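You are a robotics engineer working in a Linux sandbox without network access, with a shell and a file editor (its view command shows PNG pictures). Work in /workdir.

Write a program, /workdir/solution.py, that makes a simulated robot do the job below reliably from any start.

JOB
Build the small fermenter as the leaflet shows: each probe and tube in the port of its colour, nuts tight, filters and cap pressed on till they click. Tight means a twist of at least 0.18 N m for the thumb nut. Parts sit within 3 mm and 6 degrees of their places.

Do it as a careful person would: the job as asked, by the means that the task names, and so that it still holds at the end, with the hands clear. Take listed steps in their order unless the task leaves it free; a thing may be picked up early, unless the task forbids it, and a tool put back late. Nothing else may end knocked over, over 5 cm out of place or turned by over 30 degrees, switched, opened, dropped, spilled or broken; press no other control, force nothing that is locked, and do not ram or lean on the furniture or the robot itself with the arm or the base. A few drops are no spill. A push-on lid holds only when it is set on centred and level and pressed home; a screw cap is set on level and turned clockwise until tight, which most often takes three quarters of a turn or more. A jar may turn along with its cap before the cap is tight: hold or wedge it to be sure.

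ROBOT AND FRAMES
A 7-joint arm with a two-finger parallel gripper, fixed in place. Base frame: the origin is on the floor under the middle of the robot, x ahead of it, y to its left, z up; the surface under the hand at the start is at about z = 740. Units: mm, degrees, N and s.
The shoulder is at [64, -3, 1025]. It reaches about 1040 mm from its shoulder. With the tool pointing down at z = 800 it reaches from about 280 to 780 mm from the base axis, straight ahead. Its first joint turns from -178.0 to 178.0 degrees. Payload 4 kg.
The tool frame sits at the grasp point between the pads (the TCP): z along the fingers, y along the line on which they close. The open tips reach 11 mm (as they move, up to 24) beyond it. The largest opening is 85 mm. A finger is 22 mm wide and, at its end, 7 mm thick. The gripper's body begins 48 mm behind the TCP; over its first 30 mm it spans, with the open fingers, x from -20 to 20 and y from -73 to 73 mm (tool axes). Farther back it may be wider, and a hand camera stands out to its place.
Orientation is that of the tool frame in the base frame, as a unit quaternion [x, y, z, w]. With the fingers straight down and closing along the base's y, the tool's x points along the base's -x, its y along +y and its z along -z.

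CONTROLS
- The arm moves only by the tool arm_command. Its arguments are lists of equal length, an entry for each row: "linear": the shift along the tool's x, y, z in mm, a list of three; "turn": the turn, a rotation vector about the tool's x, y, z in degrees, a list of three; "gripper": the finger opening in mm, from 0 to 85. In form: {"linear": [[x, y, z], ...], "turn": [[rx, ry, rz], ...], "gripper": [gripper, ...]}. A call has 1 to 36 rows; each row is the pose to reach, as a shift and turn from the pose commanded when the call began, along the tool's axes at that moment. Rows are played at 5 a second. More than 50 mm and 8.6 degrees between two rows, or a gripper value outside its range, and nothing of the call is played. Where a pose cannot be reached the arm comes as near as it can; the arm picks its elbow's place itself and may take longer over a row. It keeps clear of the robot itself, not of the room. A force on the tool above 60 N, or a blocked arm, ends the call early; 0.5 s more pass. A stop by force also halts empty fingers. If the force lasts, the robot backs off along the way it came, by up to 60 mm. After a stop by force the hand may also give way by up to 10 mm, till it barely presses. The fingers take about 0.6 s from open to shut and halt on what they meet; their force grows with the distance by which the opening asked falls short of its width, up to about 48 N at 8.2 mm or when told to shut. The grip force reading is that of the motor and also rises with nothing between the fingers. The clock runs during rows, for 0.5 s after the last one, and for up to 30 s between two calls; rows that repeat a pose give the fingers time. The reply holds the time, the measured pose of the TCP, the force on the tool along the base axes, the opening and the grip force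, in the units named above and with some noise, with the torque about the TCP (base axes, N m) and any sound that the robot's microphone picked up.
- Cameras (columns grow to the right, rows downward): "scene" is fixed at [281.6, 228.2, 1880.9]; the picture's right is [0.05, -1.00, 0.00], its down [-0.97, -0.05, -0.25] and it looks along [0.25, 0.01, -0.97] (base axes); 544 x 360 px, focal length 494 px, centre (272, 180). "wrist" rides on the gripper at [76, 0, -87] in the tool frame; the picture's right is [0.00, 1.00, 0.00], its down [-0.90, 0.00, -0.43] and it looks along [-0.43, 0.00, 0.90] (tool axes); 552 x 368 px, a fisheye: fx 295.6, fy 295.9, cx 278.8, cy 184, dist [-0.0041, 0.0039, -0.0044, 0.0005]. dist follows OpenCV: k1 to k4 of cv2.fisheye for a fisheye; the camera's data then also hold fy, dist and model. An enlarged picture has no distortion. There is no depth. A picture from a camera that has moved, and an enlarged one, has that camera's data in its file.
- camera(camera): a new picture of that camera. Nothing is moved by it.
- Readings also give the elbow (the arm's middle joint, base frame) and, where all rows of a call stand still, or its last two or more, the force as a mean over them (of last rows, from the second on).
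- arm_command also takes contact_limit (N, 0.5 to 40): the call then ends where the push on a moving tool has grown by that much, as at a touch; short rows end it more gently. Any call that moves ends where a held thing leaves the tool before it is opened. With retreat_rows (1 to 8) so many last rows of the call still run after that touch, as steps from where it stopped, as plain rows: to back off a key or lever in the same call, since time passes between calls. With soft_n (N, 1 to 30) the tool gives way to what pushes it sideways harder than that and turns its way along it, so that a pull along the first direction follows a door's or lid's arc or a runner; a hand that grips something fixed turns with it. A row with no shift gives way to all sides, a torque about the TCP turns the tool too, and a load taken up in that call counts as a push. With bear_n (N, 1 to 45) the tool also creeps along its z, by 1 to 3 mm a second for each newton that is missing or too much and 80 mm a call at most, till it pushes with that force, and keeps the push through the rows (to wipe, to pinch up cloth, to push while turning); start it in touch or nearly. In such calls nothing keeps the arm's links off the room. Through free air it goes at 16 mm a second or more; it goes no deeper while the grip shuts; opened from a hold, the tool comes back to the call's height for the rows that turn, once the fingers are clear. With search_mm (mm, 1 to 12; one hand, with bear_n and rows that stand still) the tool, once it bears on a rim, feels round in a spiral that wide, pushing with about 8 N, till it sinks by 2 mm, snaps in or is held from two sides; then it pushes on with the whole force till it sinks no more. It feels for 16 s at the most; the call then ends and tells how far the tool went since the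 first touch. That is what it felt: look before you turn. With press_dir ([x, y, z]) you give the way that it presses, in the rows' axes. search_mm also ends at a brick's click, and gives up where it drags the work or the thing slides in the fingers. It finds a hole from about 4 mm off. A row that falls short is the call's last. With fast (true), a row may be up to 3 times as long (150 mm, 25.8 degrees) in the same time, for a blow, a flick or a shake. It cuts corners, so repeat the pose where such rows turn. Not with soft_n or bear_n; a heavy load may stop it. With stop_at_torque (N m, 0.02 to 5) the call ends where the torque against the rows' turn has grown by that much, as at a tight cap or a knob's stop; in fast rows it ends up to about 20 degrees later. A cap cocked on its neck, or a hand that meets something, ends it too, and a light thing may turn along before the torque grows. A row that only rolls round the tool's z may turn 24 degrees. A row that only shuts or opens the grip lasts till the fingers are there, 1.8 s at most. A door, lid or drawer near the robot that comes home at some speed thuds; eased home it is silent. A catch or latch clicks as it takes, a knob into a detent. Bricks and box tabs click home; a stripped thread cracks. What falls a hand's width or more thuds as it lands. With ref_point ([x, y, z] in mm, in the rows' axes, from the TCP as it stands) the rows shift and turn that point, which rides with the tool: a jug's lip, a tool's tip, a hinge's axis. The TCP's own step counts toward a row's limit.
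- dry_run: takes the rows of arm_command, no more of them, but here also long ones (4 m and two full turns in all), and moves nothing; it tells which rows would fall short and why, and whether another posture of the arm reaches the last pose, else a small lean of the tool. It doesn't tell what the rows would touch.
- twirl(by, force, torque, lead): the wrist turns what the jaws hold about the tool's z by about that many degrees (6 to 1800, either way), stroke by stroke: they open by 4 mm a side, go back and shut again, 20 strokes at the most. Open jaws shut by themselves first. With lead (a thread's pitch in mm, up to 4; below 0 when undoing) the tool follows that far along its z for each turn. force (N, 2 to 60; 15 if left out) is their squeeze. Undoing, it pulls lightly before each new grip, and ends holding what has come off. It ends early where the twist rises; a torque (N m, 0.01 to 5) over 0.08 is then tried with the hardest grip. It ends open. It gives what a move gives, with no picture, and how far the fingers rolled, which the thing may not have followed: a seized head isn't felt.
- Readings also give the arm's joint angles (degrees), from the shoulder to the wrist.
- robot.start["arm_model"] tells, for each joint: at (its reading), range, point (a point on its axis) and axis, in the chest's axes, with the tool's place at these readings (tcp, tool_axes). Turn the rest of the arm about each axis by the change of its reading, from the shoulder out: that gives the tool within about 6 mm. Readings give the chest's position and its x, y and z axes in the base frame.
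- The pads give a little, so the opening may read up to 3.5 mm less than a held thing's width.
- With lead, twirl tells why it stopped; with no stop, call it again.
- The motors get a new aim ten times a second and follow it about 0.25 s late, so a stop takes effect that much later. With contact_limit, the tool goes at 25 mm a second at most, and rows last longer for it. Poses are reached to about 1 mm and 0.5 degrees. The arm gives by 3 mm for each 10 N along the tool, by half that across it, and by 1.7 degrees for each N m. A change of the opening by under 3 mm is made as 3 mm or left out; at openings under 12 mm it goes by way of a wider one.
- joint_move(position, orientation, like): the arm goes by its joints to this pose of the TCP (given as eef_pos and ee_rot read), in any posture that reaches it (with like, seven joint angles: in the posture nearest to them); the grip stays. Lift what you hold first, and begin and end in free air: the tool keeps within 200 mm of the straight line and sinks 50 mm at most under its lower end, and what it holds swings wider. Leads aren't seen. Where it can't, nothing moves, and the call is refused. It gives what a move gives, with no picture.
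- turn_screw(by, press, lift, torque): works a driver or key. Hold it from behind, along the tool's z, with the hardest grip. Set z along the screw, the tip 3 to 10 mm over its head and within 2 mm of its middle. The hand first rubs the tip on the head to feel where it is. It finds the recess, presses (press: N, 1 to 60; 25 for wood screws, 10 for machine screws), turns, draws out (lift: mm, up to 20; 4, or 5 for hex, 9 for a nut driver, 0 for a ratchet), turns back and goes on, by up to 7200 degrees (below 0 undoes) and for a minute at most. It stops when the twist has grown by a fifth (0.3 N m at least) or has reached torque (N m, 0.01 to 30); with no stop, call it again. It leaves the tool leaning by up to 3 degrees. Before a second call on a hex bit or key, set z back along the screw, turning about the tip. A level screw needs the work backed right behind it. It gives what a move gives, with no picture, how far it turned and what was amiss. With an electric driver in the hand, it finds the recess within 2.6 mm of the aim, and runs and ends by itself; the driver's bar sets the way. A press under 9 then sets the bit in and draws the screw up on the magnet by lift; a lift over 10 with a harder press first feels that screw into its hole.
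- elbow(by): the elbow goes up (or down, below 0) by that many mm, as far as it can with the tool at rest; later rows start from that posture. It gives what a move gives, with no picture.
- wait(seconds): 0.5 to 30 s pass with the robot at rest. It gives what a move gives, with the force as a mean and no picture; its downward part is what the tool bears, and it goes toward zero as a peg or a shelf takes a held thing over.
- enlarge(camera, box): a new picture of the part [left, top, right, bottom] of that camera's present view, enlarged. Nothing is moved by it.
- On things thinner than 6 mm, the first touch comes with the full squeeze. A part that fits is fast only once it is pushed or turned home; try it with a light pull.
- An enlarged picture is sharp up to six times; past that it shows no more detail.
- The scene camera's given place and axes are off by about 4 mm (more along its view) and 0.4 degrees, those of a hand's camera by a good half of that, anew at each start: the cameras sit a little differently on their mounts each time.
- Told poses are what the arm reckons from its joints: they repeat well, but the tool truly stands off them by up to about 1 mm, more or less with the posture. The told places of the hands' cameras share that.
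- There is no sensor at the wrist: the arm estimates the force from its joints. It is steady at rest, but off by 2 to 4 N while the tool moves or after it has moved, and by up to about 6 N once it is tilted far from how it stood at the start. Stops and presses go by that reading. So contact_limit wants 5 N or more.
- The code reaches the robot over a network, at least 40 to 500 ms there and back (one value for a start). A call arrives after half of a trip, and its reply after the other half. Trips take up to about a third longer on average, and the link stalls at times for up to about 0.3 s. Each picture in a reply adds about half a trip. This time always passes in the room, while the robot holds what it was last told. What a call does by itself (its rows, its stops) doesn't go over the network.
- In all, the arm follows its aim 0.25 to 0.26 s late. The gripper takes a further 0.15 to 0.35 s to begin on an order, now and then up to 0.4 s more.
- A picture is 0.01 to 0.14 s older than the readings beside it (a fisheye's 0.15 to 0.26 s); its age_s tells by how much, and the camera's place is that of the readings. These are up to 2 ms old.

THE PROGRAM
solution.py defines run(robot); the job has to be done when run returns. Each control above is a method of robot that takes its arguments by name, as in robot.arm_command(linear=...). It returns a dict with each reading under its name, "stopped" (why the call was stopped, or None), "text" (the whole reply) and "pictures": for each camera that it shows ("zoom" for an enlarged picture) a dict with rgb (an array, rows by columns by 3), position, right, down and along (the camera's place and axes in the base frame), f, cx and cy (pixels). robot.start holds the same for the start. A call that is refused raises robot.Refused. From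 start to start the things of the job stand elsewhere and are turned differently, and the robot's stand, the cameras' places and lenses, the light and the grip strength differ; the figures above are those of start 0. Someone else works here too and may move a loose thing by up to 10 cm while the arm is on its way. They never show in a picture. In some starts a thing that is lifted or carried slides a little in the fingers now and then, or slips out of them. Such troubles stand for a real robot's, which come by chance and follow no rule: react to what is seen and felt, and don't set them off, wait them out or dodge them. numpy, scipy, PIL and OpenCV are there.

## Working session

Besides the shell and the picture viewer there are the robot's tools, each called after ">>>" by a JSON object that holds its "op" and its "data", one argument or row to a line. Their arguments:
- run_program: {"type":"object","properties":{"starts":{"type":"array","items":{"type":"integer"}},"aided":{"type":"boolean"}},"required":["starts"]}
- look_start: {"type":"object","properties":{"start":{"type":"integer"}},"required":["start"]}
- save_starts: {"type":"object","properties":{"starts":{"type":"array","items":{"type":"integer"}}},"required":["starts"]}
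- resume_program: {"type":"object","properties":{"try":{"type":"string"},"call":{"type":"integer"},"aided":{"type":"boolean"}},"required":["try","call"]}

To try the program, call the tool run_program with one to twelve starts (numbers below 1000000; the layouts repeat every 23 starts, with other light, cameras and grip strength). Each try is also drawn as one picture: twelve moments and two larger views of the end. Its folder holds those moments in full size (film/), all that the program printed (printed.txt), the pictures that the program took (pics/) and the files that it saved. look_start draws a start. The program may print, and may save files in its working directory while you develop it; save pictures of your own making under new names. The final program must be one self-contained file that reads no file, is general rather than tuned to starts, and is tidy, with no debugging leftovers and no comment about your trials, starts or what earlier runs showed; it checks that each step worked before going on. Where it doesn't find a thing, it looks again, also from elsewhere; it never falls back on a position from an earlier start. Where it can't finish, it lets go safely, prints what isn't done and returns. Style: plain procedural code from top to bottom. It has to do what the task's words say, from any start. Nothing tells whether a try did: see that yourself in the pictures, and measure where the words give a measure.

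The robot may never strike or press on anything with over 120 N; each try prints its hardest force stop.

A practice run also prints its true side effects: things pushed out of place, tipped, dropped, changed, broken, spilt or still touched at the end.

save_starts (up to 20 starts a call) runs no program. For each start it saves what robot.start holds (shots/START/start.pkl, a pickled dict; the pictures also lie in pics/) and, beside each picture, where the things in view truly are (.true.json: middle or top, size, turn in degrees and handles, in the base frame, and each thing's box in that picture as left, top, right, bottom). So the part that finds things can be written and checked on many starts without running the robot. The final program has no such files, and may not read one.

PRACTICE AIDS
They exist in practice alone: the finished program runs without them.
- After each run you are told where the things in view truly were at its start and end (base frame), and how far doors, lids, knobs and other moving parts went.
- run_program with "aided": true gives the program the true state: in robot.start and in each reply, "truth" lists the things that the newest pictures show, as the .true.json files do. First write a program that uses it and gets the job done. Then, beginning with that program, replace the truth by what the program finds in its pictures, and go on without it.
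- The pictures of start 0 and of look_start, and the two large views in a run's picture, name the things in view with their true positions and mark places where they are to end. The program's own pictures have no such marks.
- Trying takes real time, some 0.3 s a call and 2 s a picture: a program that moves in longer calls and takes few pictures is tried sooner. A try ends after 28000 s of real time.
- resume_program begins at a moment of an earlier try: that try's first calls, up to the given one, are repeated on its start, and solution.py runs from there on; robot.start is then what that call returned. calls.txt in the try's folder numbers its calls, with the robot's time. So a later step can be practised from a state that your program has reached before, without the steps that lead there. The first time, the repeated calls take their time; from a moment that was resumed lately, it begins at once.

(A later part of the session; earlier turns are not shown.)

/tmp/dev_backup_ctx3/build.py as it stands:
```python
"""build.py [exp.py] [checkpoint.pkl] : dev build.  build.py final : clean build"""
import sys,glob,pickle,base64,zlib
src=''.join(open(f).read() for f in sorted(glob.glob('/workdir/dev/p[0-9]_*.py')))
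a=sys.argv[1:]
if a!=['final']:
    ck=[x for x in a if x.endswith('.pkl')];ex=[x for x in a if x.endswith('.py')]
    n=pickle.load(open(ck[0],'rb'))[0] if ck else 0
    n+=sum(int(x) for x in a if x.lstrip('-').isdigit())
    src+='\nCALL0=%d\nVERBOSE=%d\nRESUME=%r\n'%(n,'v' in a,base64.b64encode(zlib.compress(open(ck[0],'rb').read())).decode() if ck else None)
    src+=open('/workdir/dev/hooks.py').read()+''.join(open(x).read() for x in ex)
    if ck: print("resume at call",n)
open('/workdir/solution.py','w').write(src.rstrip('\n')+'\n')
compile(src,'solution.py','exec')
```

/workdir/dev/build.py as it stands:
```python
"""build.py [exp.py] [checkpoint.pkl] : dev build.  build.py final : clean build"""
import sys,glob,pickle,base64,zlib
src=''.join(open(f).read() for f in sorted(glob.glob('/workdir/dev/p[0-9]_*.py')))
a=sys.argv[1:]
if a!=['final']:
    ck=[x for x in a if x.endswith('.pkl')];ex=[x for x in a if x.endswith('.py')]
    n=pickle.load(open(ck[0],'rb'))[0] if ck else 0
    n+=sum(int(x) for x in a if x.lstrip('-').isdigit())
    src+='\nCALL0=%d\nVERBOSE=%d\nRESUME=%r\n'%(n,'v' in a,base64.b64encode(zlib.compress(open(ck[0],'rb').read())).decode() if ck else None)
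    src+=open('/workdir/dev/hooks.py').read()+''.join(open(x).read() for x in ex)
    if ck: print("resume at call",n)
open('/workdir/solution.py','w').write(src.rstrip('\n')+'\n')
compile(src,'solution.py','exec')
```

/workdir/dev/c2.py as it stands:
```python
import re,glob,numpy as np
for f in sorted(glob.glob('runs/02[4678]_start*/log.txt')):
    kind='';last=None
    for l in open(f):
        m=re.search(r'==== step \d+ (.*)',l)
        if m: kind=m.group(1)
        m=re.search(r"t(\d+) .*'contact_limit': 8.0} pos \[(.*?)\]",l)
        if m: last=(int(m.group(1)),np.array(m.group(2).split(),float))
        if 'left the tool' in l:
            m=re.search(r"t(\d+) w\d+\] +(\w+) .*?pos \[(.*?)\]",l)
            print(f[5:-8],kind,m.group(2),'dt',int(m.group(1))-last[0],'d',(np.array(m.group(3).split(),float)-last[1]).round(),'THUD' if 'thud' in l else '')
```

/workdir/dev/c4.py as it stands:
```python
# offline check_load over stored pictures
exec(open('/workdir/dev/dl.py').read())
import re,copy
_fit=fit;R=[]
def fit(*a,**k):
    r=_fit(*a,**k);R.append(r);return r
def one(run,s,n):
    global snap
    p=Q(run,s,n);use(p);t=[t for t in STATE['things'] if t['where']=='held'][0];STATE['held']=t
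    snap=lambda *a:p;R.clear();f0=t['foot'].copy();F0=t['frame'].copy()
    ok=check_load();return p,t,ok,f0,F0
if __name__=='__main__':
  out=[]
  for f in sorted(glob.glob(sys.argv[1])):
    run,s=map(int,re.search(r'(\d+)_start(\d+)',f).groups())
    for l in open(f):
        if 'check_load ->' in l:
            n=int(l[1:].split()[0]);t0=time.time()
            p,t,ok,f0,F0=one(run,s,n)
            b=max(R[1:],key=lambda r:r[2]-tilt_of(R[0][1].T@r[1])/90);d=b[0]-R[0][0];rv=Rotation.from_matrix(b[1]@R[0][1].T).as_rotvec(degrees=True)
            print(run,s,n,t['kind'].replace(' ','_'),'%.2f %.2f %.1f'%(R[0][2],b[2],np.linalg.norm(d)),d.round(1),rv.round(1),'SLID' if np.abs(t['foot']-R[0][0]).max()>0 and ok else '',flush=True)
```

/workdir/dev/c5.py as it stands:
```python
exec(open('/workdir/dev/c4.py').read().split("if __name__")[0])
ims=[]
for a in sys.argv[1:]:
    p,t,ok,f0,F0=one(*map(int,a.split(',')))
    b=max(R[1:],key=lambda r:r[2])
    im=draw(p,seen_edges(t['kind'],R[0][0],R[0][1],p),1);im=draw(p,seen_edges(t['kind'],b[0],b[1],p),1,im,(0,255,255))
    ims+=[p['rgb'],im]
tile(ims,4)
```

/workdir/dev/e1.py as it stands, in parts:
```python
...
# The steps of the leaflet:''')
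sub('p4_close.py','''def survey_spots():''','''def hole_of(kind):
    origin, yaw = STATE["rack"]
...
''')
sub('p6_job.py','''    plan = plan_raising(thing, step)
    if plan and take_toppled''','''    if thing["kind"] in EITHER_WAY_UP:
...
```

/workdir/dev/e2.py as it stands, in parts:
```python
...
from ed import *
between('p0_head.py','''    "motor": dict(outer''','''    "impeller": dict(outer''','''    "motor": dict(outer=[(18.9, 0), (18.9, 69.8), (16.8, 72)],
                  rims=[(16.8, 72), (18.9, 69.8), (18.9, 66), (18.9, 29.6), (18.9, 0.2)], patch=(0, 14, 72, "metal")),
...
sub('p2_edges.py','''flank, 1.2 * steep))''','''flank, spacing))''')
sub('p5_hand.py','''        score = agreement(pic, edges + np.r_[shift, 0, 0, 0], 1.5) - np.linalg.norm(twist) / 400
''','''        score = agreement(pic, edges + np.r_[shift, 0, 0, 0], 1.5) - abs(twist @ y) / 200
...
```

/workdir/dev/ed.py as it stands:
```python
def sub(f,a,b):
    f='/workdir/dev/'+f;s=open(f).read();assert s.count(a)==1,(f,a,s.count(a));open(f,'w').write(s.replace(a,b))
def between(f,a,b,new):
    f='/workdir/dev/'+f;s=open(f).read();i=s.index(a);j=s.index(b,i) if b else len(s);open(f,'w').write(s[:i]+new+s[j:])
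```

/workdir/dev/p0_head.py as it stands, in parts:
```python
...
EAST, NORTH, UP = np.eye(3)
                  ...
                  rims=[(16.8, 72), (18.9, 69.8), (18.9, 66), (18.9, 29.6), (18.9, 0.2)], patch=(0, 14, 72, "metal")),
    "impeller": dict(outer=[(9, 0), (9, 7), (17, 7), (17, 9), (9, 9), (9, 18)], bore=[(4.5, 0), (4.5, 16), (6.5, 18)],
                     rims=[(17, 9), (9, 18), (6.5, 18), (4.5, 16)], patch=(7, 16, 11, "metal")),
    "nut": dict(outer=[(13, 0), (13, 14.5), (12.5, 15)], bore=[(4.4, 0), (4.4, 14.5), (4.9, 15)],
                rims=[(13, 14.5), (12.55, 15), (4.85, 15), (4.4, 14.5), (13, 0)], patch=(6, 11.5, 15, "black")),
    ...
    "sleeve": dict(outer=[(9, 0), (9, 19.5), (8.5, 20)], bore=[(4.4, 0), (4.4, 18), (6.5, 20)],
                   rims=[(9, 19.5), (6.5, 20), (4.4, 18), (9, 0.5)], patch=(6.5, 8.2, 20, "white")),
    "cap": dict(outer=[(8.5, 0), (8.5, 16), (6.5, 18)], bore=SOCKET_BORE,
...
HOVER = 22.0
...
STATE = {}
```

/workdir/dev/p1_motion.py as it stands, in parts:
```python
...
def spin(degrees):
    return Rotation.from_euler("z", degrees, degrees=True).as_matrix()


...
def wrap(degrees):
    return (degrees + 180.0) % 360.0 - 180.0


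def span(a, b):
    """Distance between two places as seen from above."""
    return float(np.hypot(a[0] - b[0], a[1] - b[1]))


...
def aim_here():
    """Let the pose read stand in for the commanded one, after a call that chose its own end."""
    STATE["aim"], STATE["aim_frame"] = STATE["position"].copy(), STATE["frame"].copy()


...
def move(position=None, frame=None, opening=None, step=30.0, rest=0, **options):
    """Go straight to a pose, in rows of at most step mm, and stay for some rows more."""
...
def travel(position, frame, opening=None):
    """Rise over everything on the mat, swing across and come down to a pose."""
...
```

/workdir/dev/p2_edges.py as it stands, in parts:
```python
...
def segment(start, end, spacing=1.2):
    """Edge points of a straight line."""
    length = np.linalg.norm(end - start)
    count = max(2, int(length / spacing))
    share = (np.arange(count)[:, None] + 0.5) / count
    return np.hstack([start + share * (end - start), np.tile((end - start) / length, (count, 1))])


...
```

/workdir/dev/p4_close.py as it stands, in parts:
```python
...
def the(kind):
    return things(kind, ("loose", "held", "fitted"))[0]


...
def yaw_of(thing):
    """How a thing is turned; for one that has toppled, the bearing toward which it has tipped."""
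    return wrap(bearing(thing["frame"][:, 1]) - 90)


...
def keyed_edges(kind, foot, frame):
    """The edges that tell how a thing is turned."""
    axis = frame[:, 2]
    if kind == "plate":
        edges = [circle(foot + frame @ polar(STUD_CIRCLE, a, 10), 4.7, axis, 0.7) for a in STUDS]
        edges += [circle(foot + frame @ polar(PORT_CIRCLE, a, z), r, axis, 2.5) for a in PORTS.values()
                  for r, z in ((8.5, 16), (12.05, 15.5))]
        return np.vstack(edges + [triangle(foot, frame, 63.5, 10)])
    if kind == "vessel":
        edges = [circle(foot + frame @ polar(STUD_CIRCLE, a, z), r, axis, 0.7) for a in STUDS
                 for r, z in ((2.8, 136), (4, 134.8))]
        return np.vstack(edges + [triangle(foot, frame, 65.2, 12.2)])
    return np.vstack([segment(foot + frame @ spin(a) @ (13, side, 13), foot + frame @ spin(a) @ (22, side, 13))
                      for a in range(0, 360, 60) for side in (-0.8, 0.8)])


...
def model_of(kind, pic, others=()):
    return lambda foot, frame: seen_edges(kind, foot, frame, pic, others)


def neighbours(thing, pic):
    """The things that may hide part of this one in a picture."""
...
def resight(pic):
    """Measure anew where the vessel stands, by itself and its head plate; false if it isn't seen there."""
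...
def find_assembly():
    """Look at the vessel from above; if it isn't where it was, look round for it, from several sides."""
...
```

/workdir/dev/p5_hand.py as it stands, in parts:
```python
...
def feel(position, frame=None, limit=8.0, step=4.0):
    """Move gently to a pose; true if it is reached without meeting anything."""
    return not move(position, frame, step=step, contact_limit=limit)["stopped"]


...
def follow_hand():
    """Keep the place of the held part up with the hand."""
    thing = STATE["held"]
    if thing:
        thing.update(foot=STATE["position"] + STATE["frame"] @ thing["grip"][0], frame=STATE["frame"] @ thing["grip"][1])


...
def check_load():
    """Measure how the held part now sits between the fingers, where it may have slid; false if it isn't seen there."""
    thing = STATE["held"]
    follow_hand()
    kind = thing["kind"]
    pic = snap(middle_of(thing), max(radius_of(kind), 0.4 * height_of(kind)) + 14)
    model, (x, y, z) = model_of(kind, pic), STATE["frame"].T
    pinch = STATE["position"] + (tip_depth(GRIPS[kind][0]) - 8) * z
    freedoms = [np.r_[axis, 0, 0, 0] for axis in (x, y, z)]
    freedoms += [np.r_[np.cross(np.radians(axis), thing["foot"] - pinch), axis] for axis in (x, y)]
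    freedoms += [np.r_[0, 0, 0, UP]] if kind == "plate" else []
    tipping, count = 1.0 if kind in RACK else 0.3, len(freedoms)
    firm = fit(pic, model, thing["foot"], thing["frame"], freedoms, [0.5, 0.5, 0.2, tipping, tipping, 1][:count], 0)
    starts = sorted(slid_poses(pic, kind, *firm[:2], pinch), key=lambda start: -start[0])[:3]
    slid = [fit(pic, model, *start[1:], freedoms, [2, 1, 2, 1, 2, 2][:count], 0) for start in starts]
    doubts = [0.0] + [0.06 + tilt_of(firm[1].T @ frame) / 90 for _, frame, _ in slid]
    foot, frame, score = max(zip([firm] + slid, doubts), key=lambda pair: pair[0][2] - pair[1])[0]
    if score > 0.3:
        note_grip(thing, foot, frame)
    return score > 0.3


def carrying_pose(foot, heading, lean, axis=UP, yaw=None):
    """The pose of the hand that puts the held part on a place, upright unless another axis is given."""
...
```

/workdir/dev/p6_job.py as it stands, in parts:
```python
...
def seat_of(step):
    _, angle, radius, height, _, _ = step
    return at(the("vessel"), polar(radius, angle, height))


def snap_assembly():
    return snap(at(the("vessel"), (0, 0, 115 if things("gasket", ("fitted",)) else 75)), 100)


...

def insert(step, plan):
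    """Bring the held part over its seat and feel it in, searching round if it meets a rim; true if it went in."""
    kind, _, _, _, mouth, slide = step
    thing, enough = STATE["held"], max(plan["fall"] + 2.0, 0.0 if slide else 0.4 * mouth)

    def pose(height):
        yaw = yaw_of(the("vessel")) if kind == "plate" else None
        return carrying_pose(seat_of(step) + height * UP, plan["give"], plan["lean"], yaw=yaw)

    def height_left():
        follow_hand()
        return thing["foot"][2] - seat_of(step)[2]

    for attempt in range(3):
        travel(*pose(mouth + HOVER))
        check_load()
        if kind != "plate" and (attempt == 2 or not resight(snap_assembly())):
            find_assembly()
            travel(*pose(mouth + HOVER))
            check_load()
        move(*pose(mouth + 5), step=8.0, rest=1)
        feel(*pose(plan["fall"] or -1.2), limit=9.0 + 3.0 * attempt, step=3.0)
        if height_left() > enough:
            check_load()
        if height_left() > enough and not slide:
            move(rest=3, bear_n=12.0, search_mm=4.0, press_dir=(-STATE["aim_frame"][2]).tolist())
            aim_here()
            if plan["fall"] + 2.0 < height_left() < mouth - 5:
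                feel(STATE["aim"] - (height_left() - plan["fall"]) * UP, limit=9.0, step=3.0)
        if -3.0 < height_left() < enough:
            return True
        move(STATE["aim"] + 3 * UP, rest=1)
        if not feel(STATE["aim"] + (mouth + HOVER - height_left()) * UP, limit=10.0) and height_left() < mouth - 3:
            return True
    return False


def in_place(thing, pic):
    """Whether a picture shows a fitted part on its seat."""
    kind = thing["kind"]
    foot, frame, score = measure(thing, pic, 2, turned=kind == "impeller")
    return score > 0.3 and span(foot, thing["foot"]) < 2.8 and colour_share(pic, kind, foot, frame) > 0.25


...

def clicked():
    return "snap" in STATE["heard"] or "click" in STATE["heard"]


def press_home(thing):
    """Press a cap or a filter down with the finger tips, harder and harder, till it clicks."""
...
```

```bash
cd /workdir; cat > dev/e3.py <<'E'
import sys;sys.path.insert(0,'dev')
from ed import *
between('p0_head.py','''    "impeller": dict(outer''','''    "nut": dict(outer''','''    "impeller": dict(outer=[(9, 0), (9, 8), (17, 8), (17, 9.3), (9, 9.3), (9, 17.5), (8.5, 18)],
                     rims=[(17, 9.3), (9, 17.4), (8.5, 18), (6.5, 18), (4.4, 16)],
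                     bore=[(4.4, 0), (4.4, 16), (6.5, 18)], patch=(7, 16, 11, "metal")),
''')
sub('p4_close.py','''    return np.vstack([segment(foot + frame @ spin(a) @ (13, side, 13), foot + frame @ spin(a) @ (22, side, 13))
                      for a in range(0, 360, 60) for side in (-0.8, 0.8)])''','''    return np.vstack([segment(foot + frame @ spin(a) @ (12, side, 14), foot + frame @ spin(a) @ (22, side, 14))
                      for a in range(0, 360, 60) for side in (-0.9, 0.9)])''')
E
python dev/e3.py; python dev/c5.py 26,14,143 24,11,115 28,6,188 28,4,572 26,7,922 26,10,345; awk '{s[$4]+=$5;n[$4]++; if(!($4 in m)||$5<m[$4])m[$4]=$5} END{for(k in s)print k,s[k]/n[k],m[k]}' /tmp/c4[ab].txt
```

```text
condenser 0.531818 0.37
purple_probe 0.5772 0.51
cap 0.539333 0.11
harvest_tube 0.5432 0.30
nut 0.573455 0.14
shaft 0.527778 0.40
sparger 0.553043 0.50
motor 0.574146 0.18
plate 0.681389 0.30
gasket 0.736154 0.66
red_probe 0.580435 0.32
blue_filter 0.636857 0.56
white_filter 0.537407 0.08
yellow_probe 0.58913 0.52
impeller 0.408542 0.08
sleeve 0.39087 0.18
```

View /workdir/v.png

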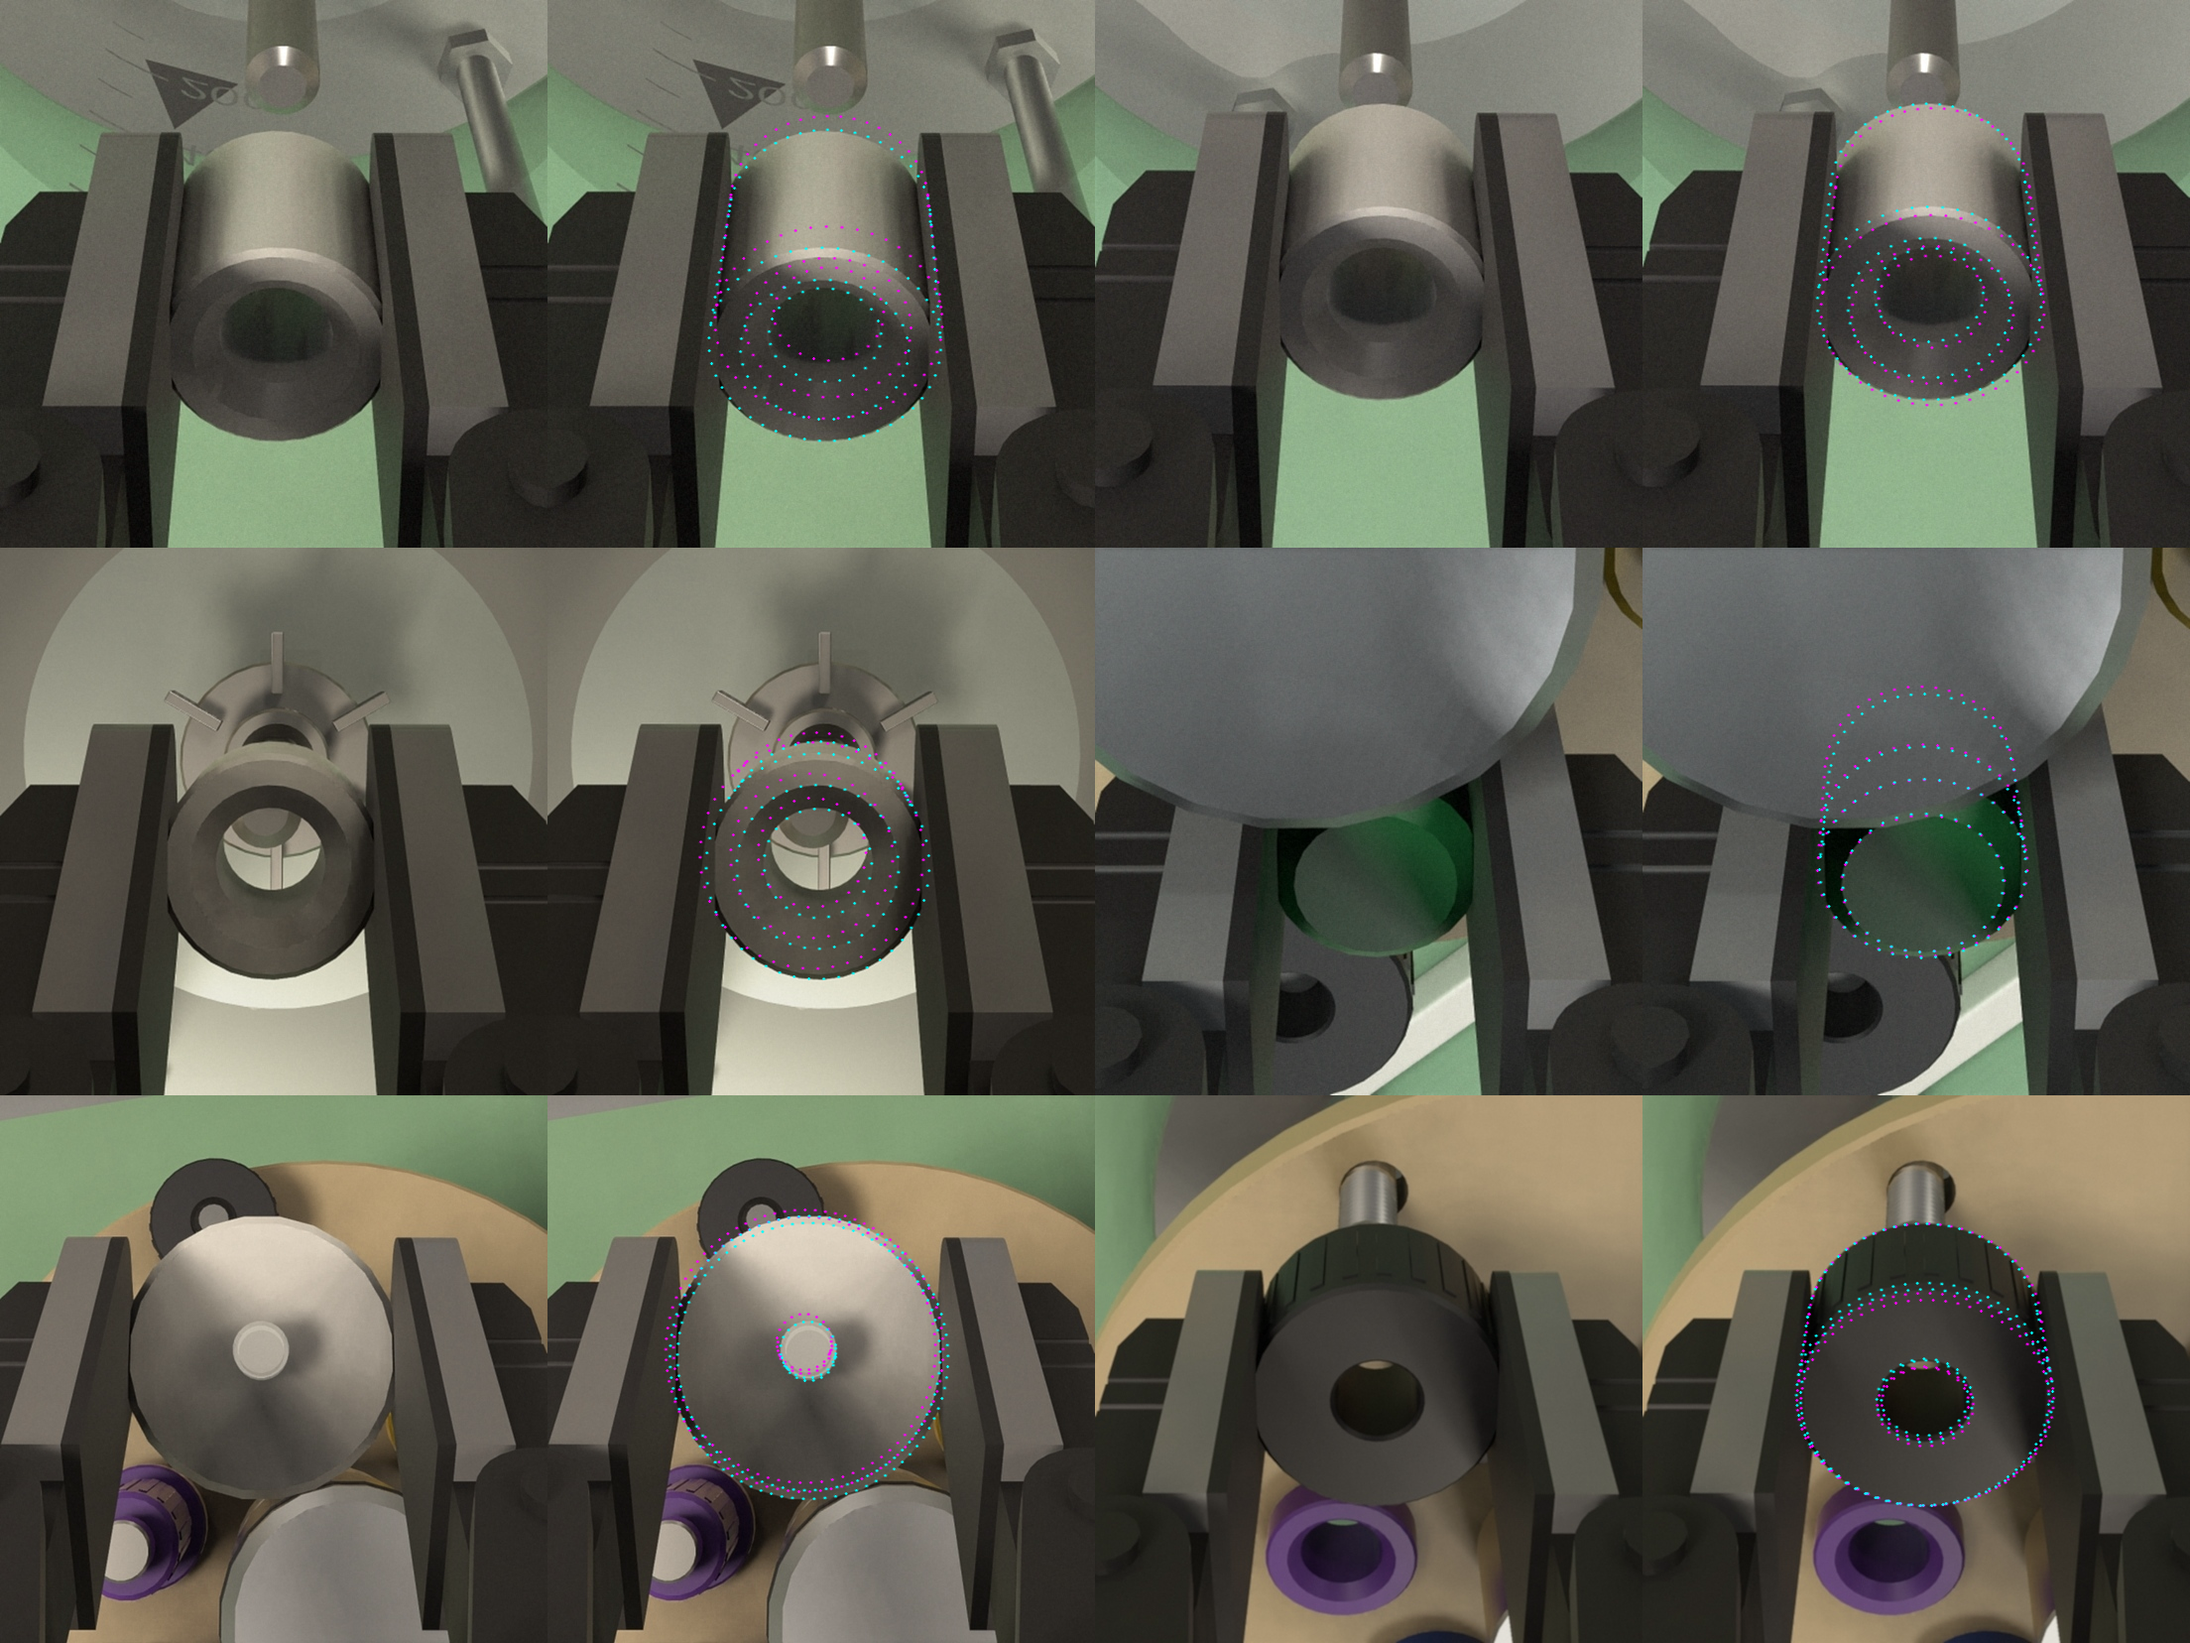

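```bash
cd /workdir; cat > dev/e4.py <<'E'
import sys;sys.path.insert(0,'dev')
from ed import *
sub('p0_head.py','''rims=[(9, 19.5), (6.5, 20), (4.4, 18), (9, 0.5)]''','''rims=[(9, 19.4), (8.5, 20), (6.5, 20), (4.4, 18), (9, 0.5)]''')
sub('p5_hand.py','''    model, (x, y, z) = model_of(kind, pic), STATE["frame"].T
''','''    model, (x, y, z) = model_of(kind, pic, neighbours(thing, pic)), STATE["frame"].T
''')
between('p6_job.py','def insert(step, plan):','def in_place','''def insert(step, plan):
    """Bring the held part over its seat and feel it in, searching round if it meets a rim; true if it went in."""
    kind, _, _, _, mouth, slide = step
    thing, enough = STATE["held"], max(plan["fall"] + 2.0, 0.0 if slide else 0.4 * mouth)

    def pose(height):
        yaw = yaw_of(the("vessel")) if kind == "plate" else None
        return carrying_pose(seat_of(step) + height * UP, plan["give"], plan["lean"], yaw=yaw)

    def height_left():
        follow_hand()
        return thing["foot"][2] - seat_of(step)[2]

    for attempt in range(4):
        travel(*pose(mouth + HOVER))
        check_load()
        if kind != "plate" and (attempt == 2 or not resight(snap_assembly())):
            find_assembly()
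            travel(*pose(mouth + HOVER))
            check_load()
        move(*pose(mouth + 5), step=8.0, rest=1)
        feel(*pose(plan["fall"] or -1.2), limit=9.0 + 2.0 * attempt, step=3.0)
        if clicked():
            move(*pose(0), step=3.0, rest=1)
            return True
        if height_left() > enough:
            check_load()
        turned = kind == "plate" and abs(wrap(yaw_of(thing) - yaw_of(the("vessel")))) > 1.5
        if height_left() > enough and not slide and not turned and span(thing["foot"], seat_of(step)) < 4:
            move(rest=3, bear_n=12.0, search_mm=4.0, press_dir=(-STATE["aim_frame"][2]).tolist())
            aim_here()
            if plan["fall"] + 2.0 < height_left() < mouth - 5:
                feel(STATE["aim"] - (height_left() - plan["fall"]) * UP, limit=9.0, step=3.0)
        if clicked() or -3.0 < height_left() < enough:
            return True
        move(STATE["aim"] + 3 * UP, rest=1)
        if not feel(STATE["aim"] + (mouth + HOVER - height_left()) * UP, limit=10.0) and height_left() < mouth - 3:
            return True
    return False


''')
sub('p6_job.py','''def clicked():
    return "snap" in STATE["heard"] or "click" in STATE["heard"]


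''','')
sub('p6_job.py','''def insert(step, plan):''','''def clicked():
    return "snap" in STATE["heard"] or "click" in STATE["heard"]


def insert(step, plan):''')
E
python dev/e4.py; grep -ho "heard: [a-z, ]*" runs/02[4678]*/log.txt | sort | uniq -c; python dev/c4.py 'runs/028_start[47]/log.txt' | awk '{print $4,$5,$6,$NF}' | column -c 200; python dev/b8.py motor,cap,"blue filter",nut 6
```

```text
     50 heard: snap
      7 heard: snap 
     93 heard: thud
     23 heard: thud 
     10 heard: thud, thud
     10 heard: thud, thud 
motor 3s
   89@568>0(c9 s0 l-30 m11)
   90@523>89(c7 s0 l5 m11)>0(c7 s0 l-30 m11)
   90@703>89(c7 s0 l10 m11)>0(c7 s0 l-30 m11)
   89@888>NONE
   90@488>90(c13 s0 l15 m11)>0(c7 s0 l-35 m11)
   89@760>0(c11 s180 l50 m11)
cap 5s
   90@448>90(c8 s180 l0 m8)>0(c7 s180 l60 m5)
   90@339>0(c9 s0 l-40 m3)
   90@551>90(c14 s0 l25 m6)>0(c9 s0 l-40 m3)
   179@432>NONE
   180@465>NONE
   90@557>89(c12 s180 l-25 m6)>0(c9 s180 l55 m4)
blue filter 11s
   90@494>68(c11 s180 l-15 m8)>0(c6 s180 l30 m8)
   142@515>NONE
   68@541>0(c5 s0 l-25 m8)
   89@606>0(c11 s0 l-30 m8)
   141@456>68(c20 s0 l-15 m7)>0(c5 s180 l30 m8)
   142@606>NONE
nut 4s
   90@518>NONE
   89@481>0(c8 s180 l60 m6)
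   90@561>0(c7 s180 l50 m5)
   90@555>90(c7 s0 l5 m11)>0(c7 s0 l-30 m6)
   90@474>NONE
   90@467>90(c19 s180 l-20 m9)>0(c7 s180 l60 m6)bash: column: command not found
```

```bash
cd /workdir
python dev/build.py
```

```text
(no output)
```

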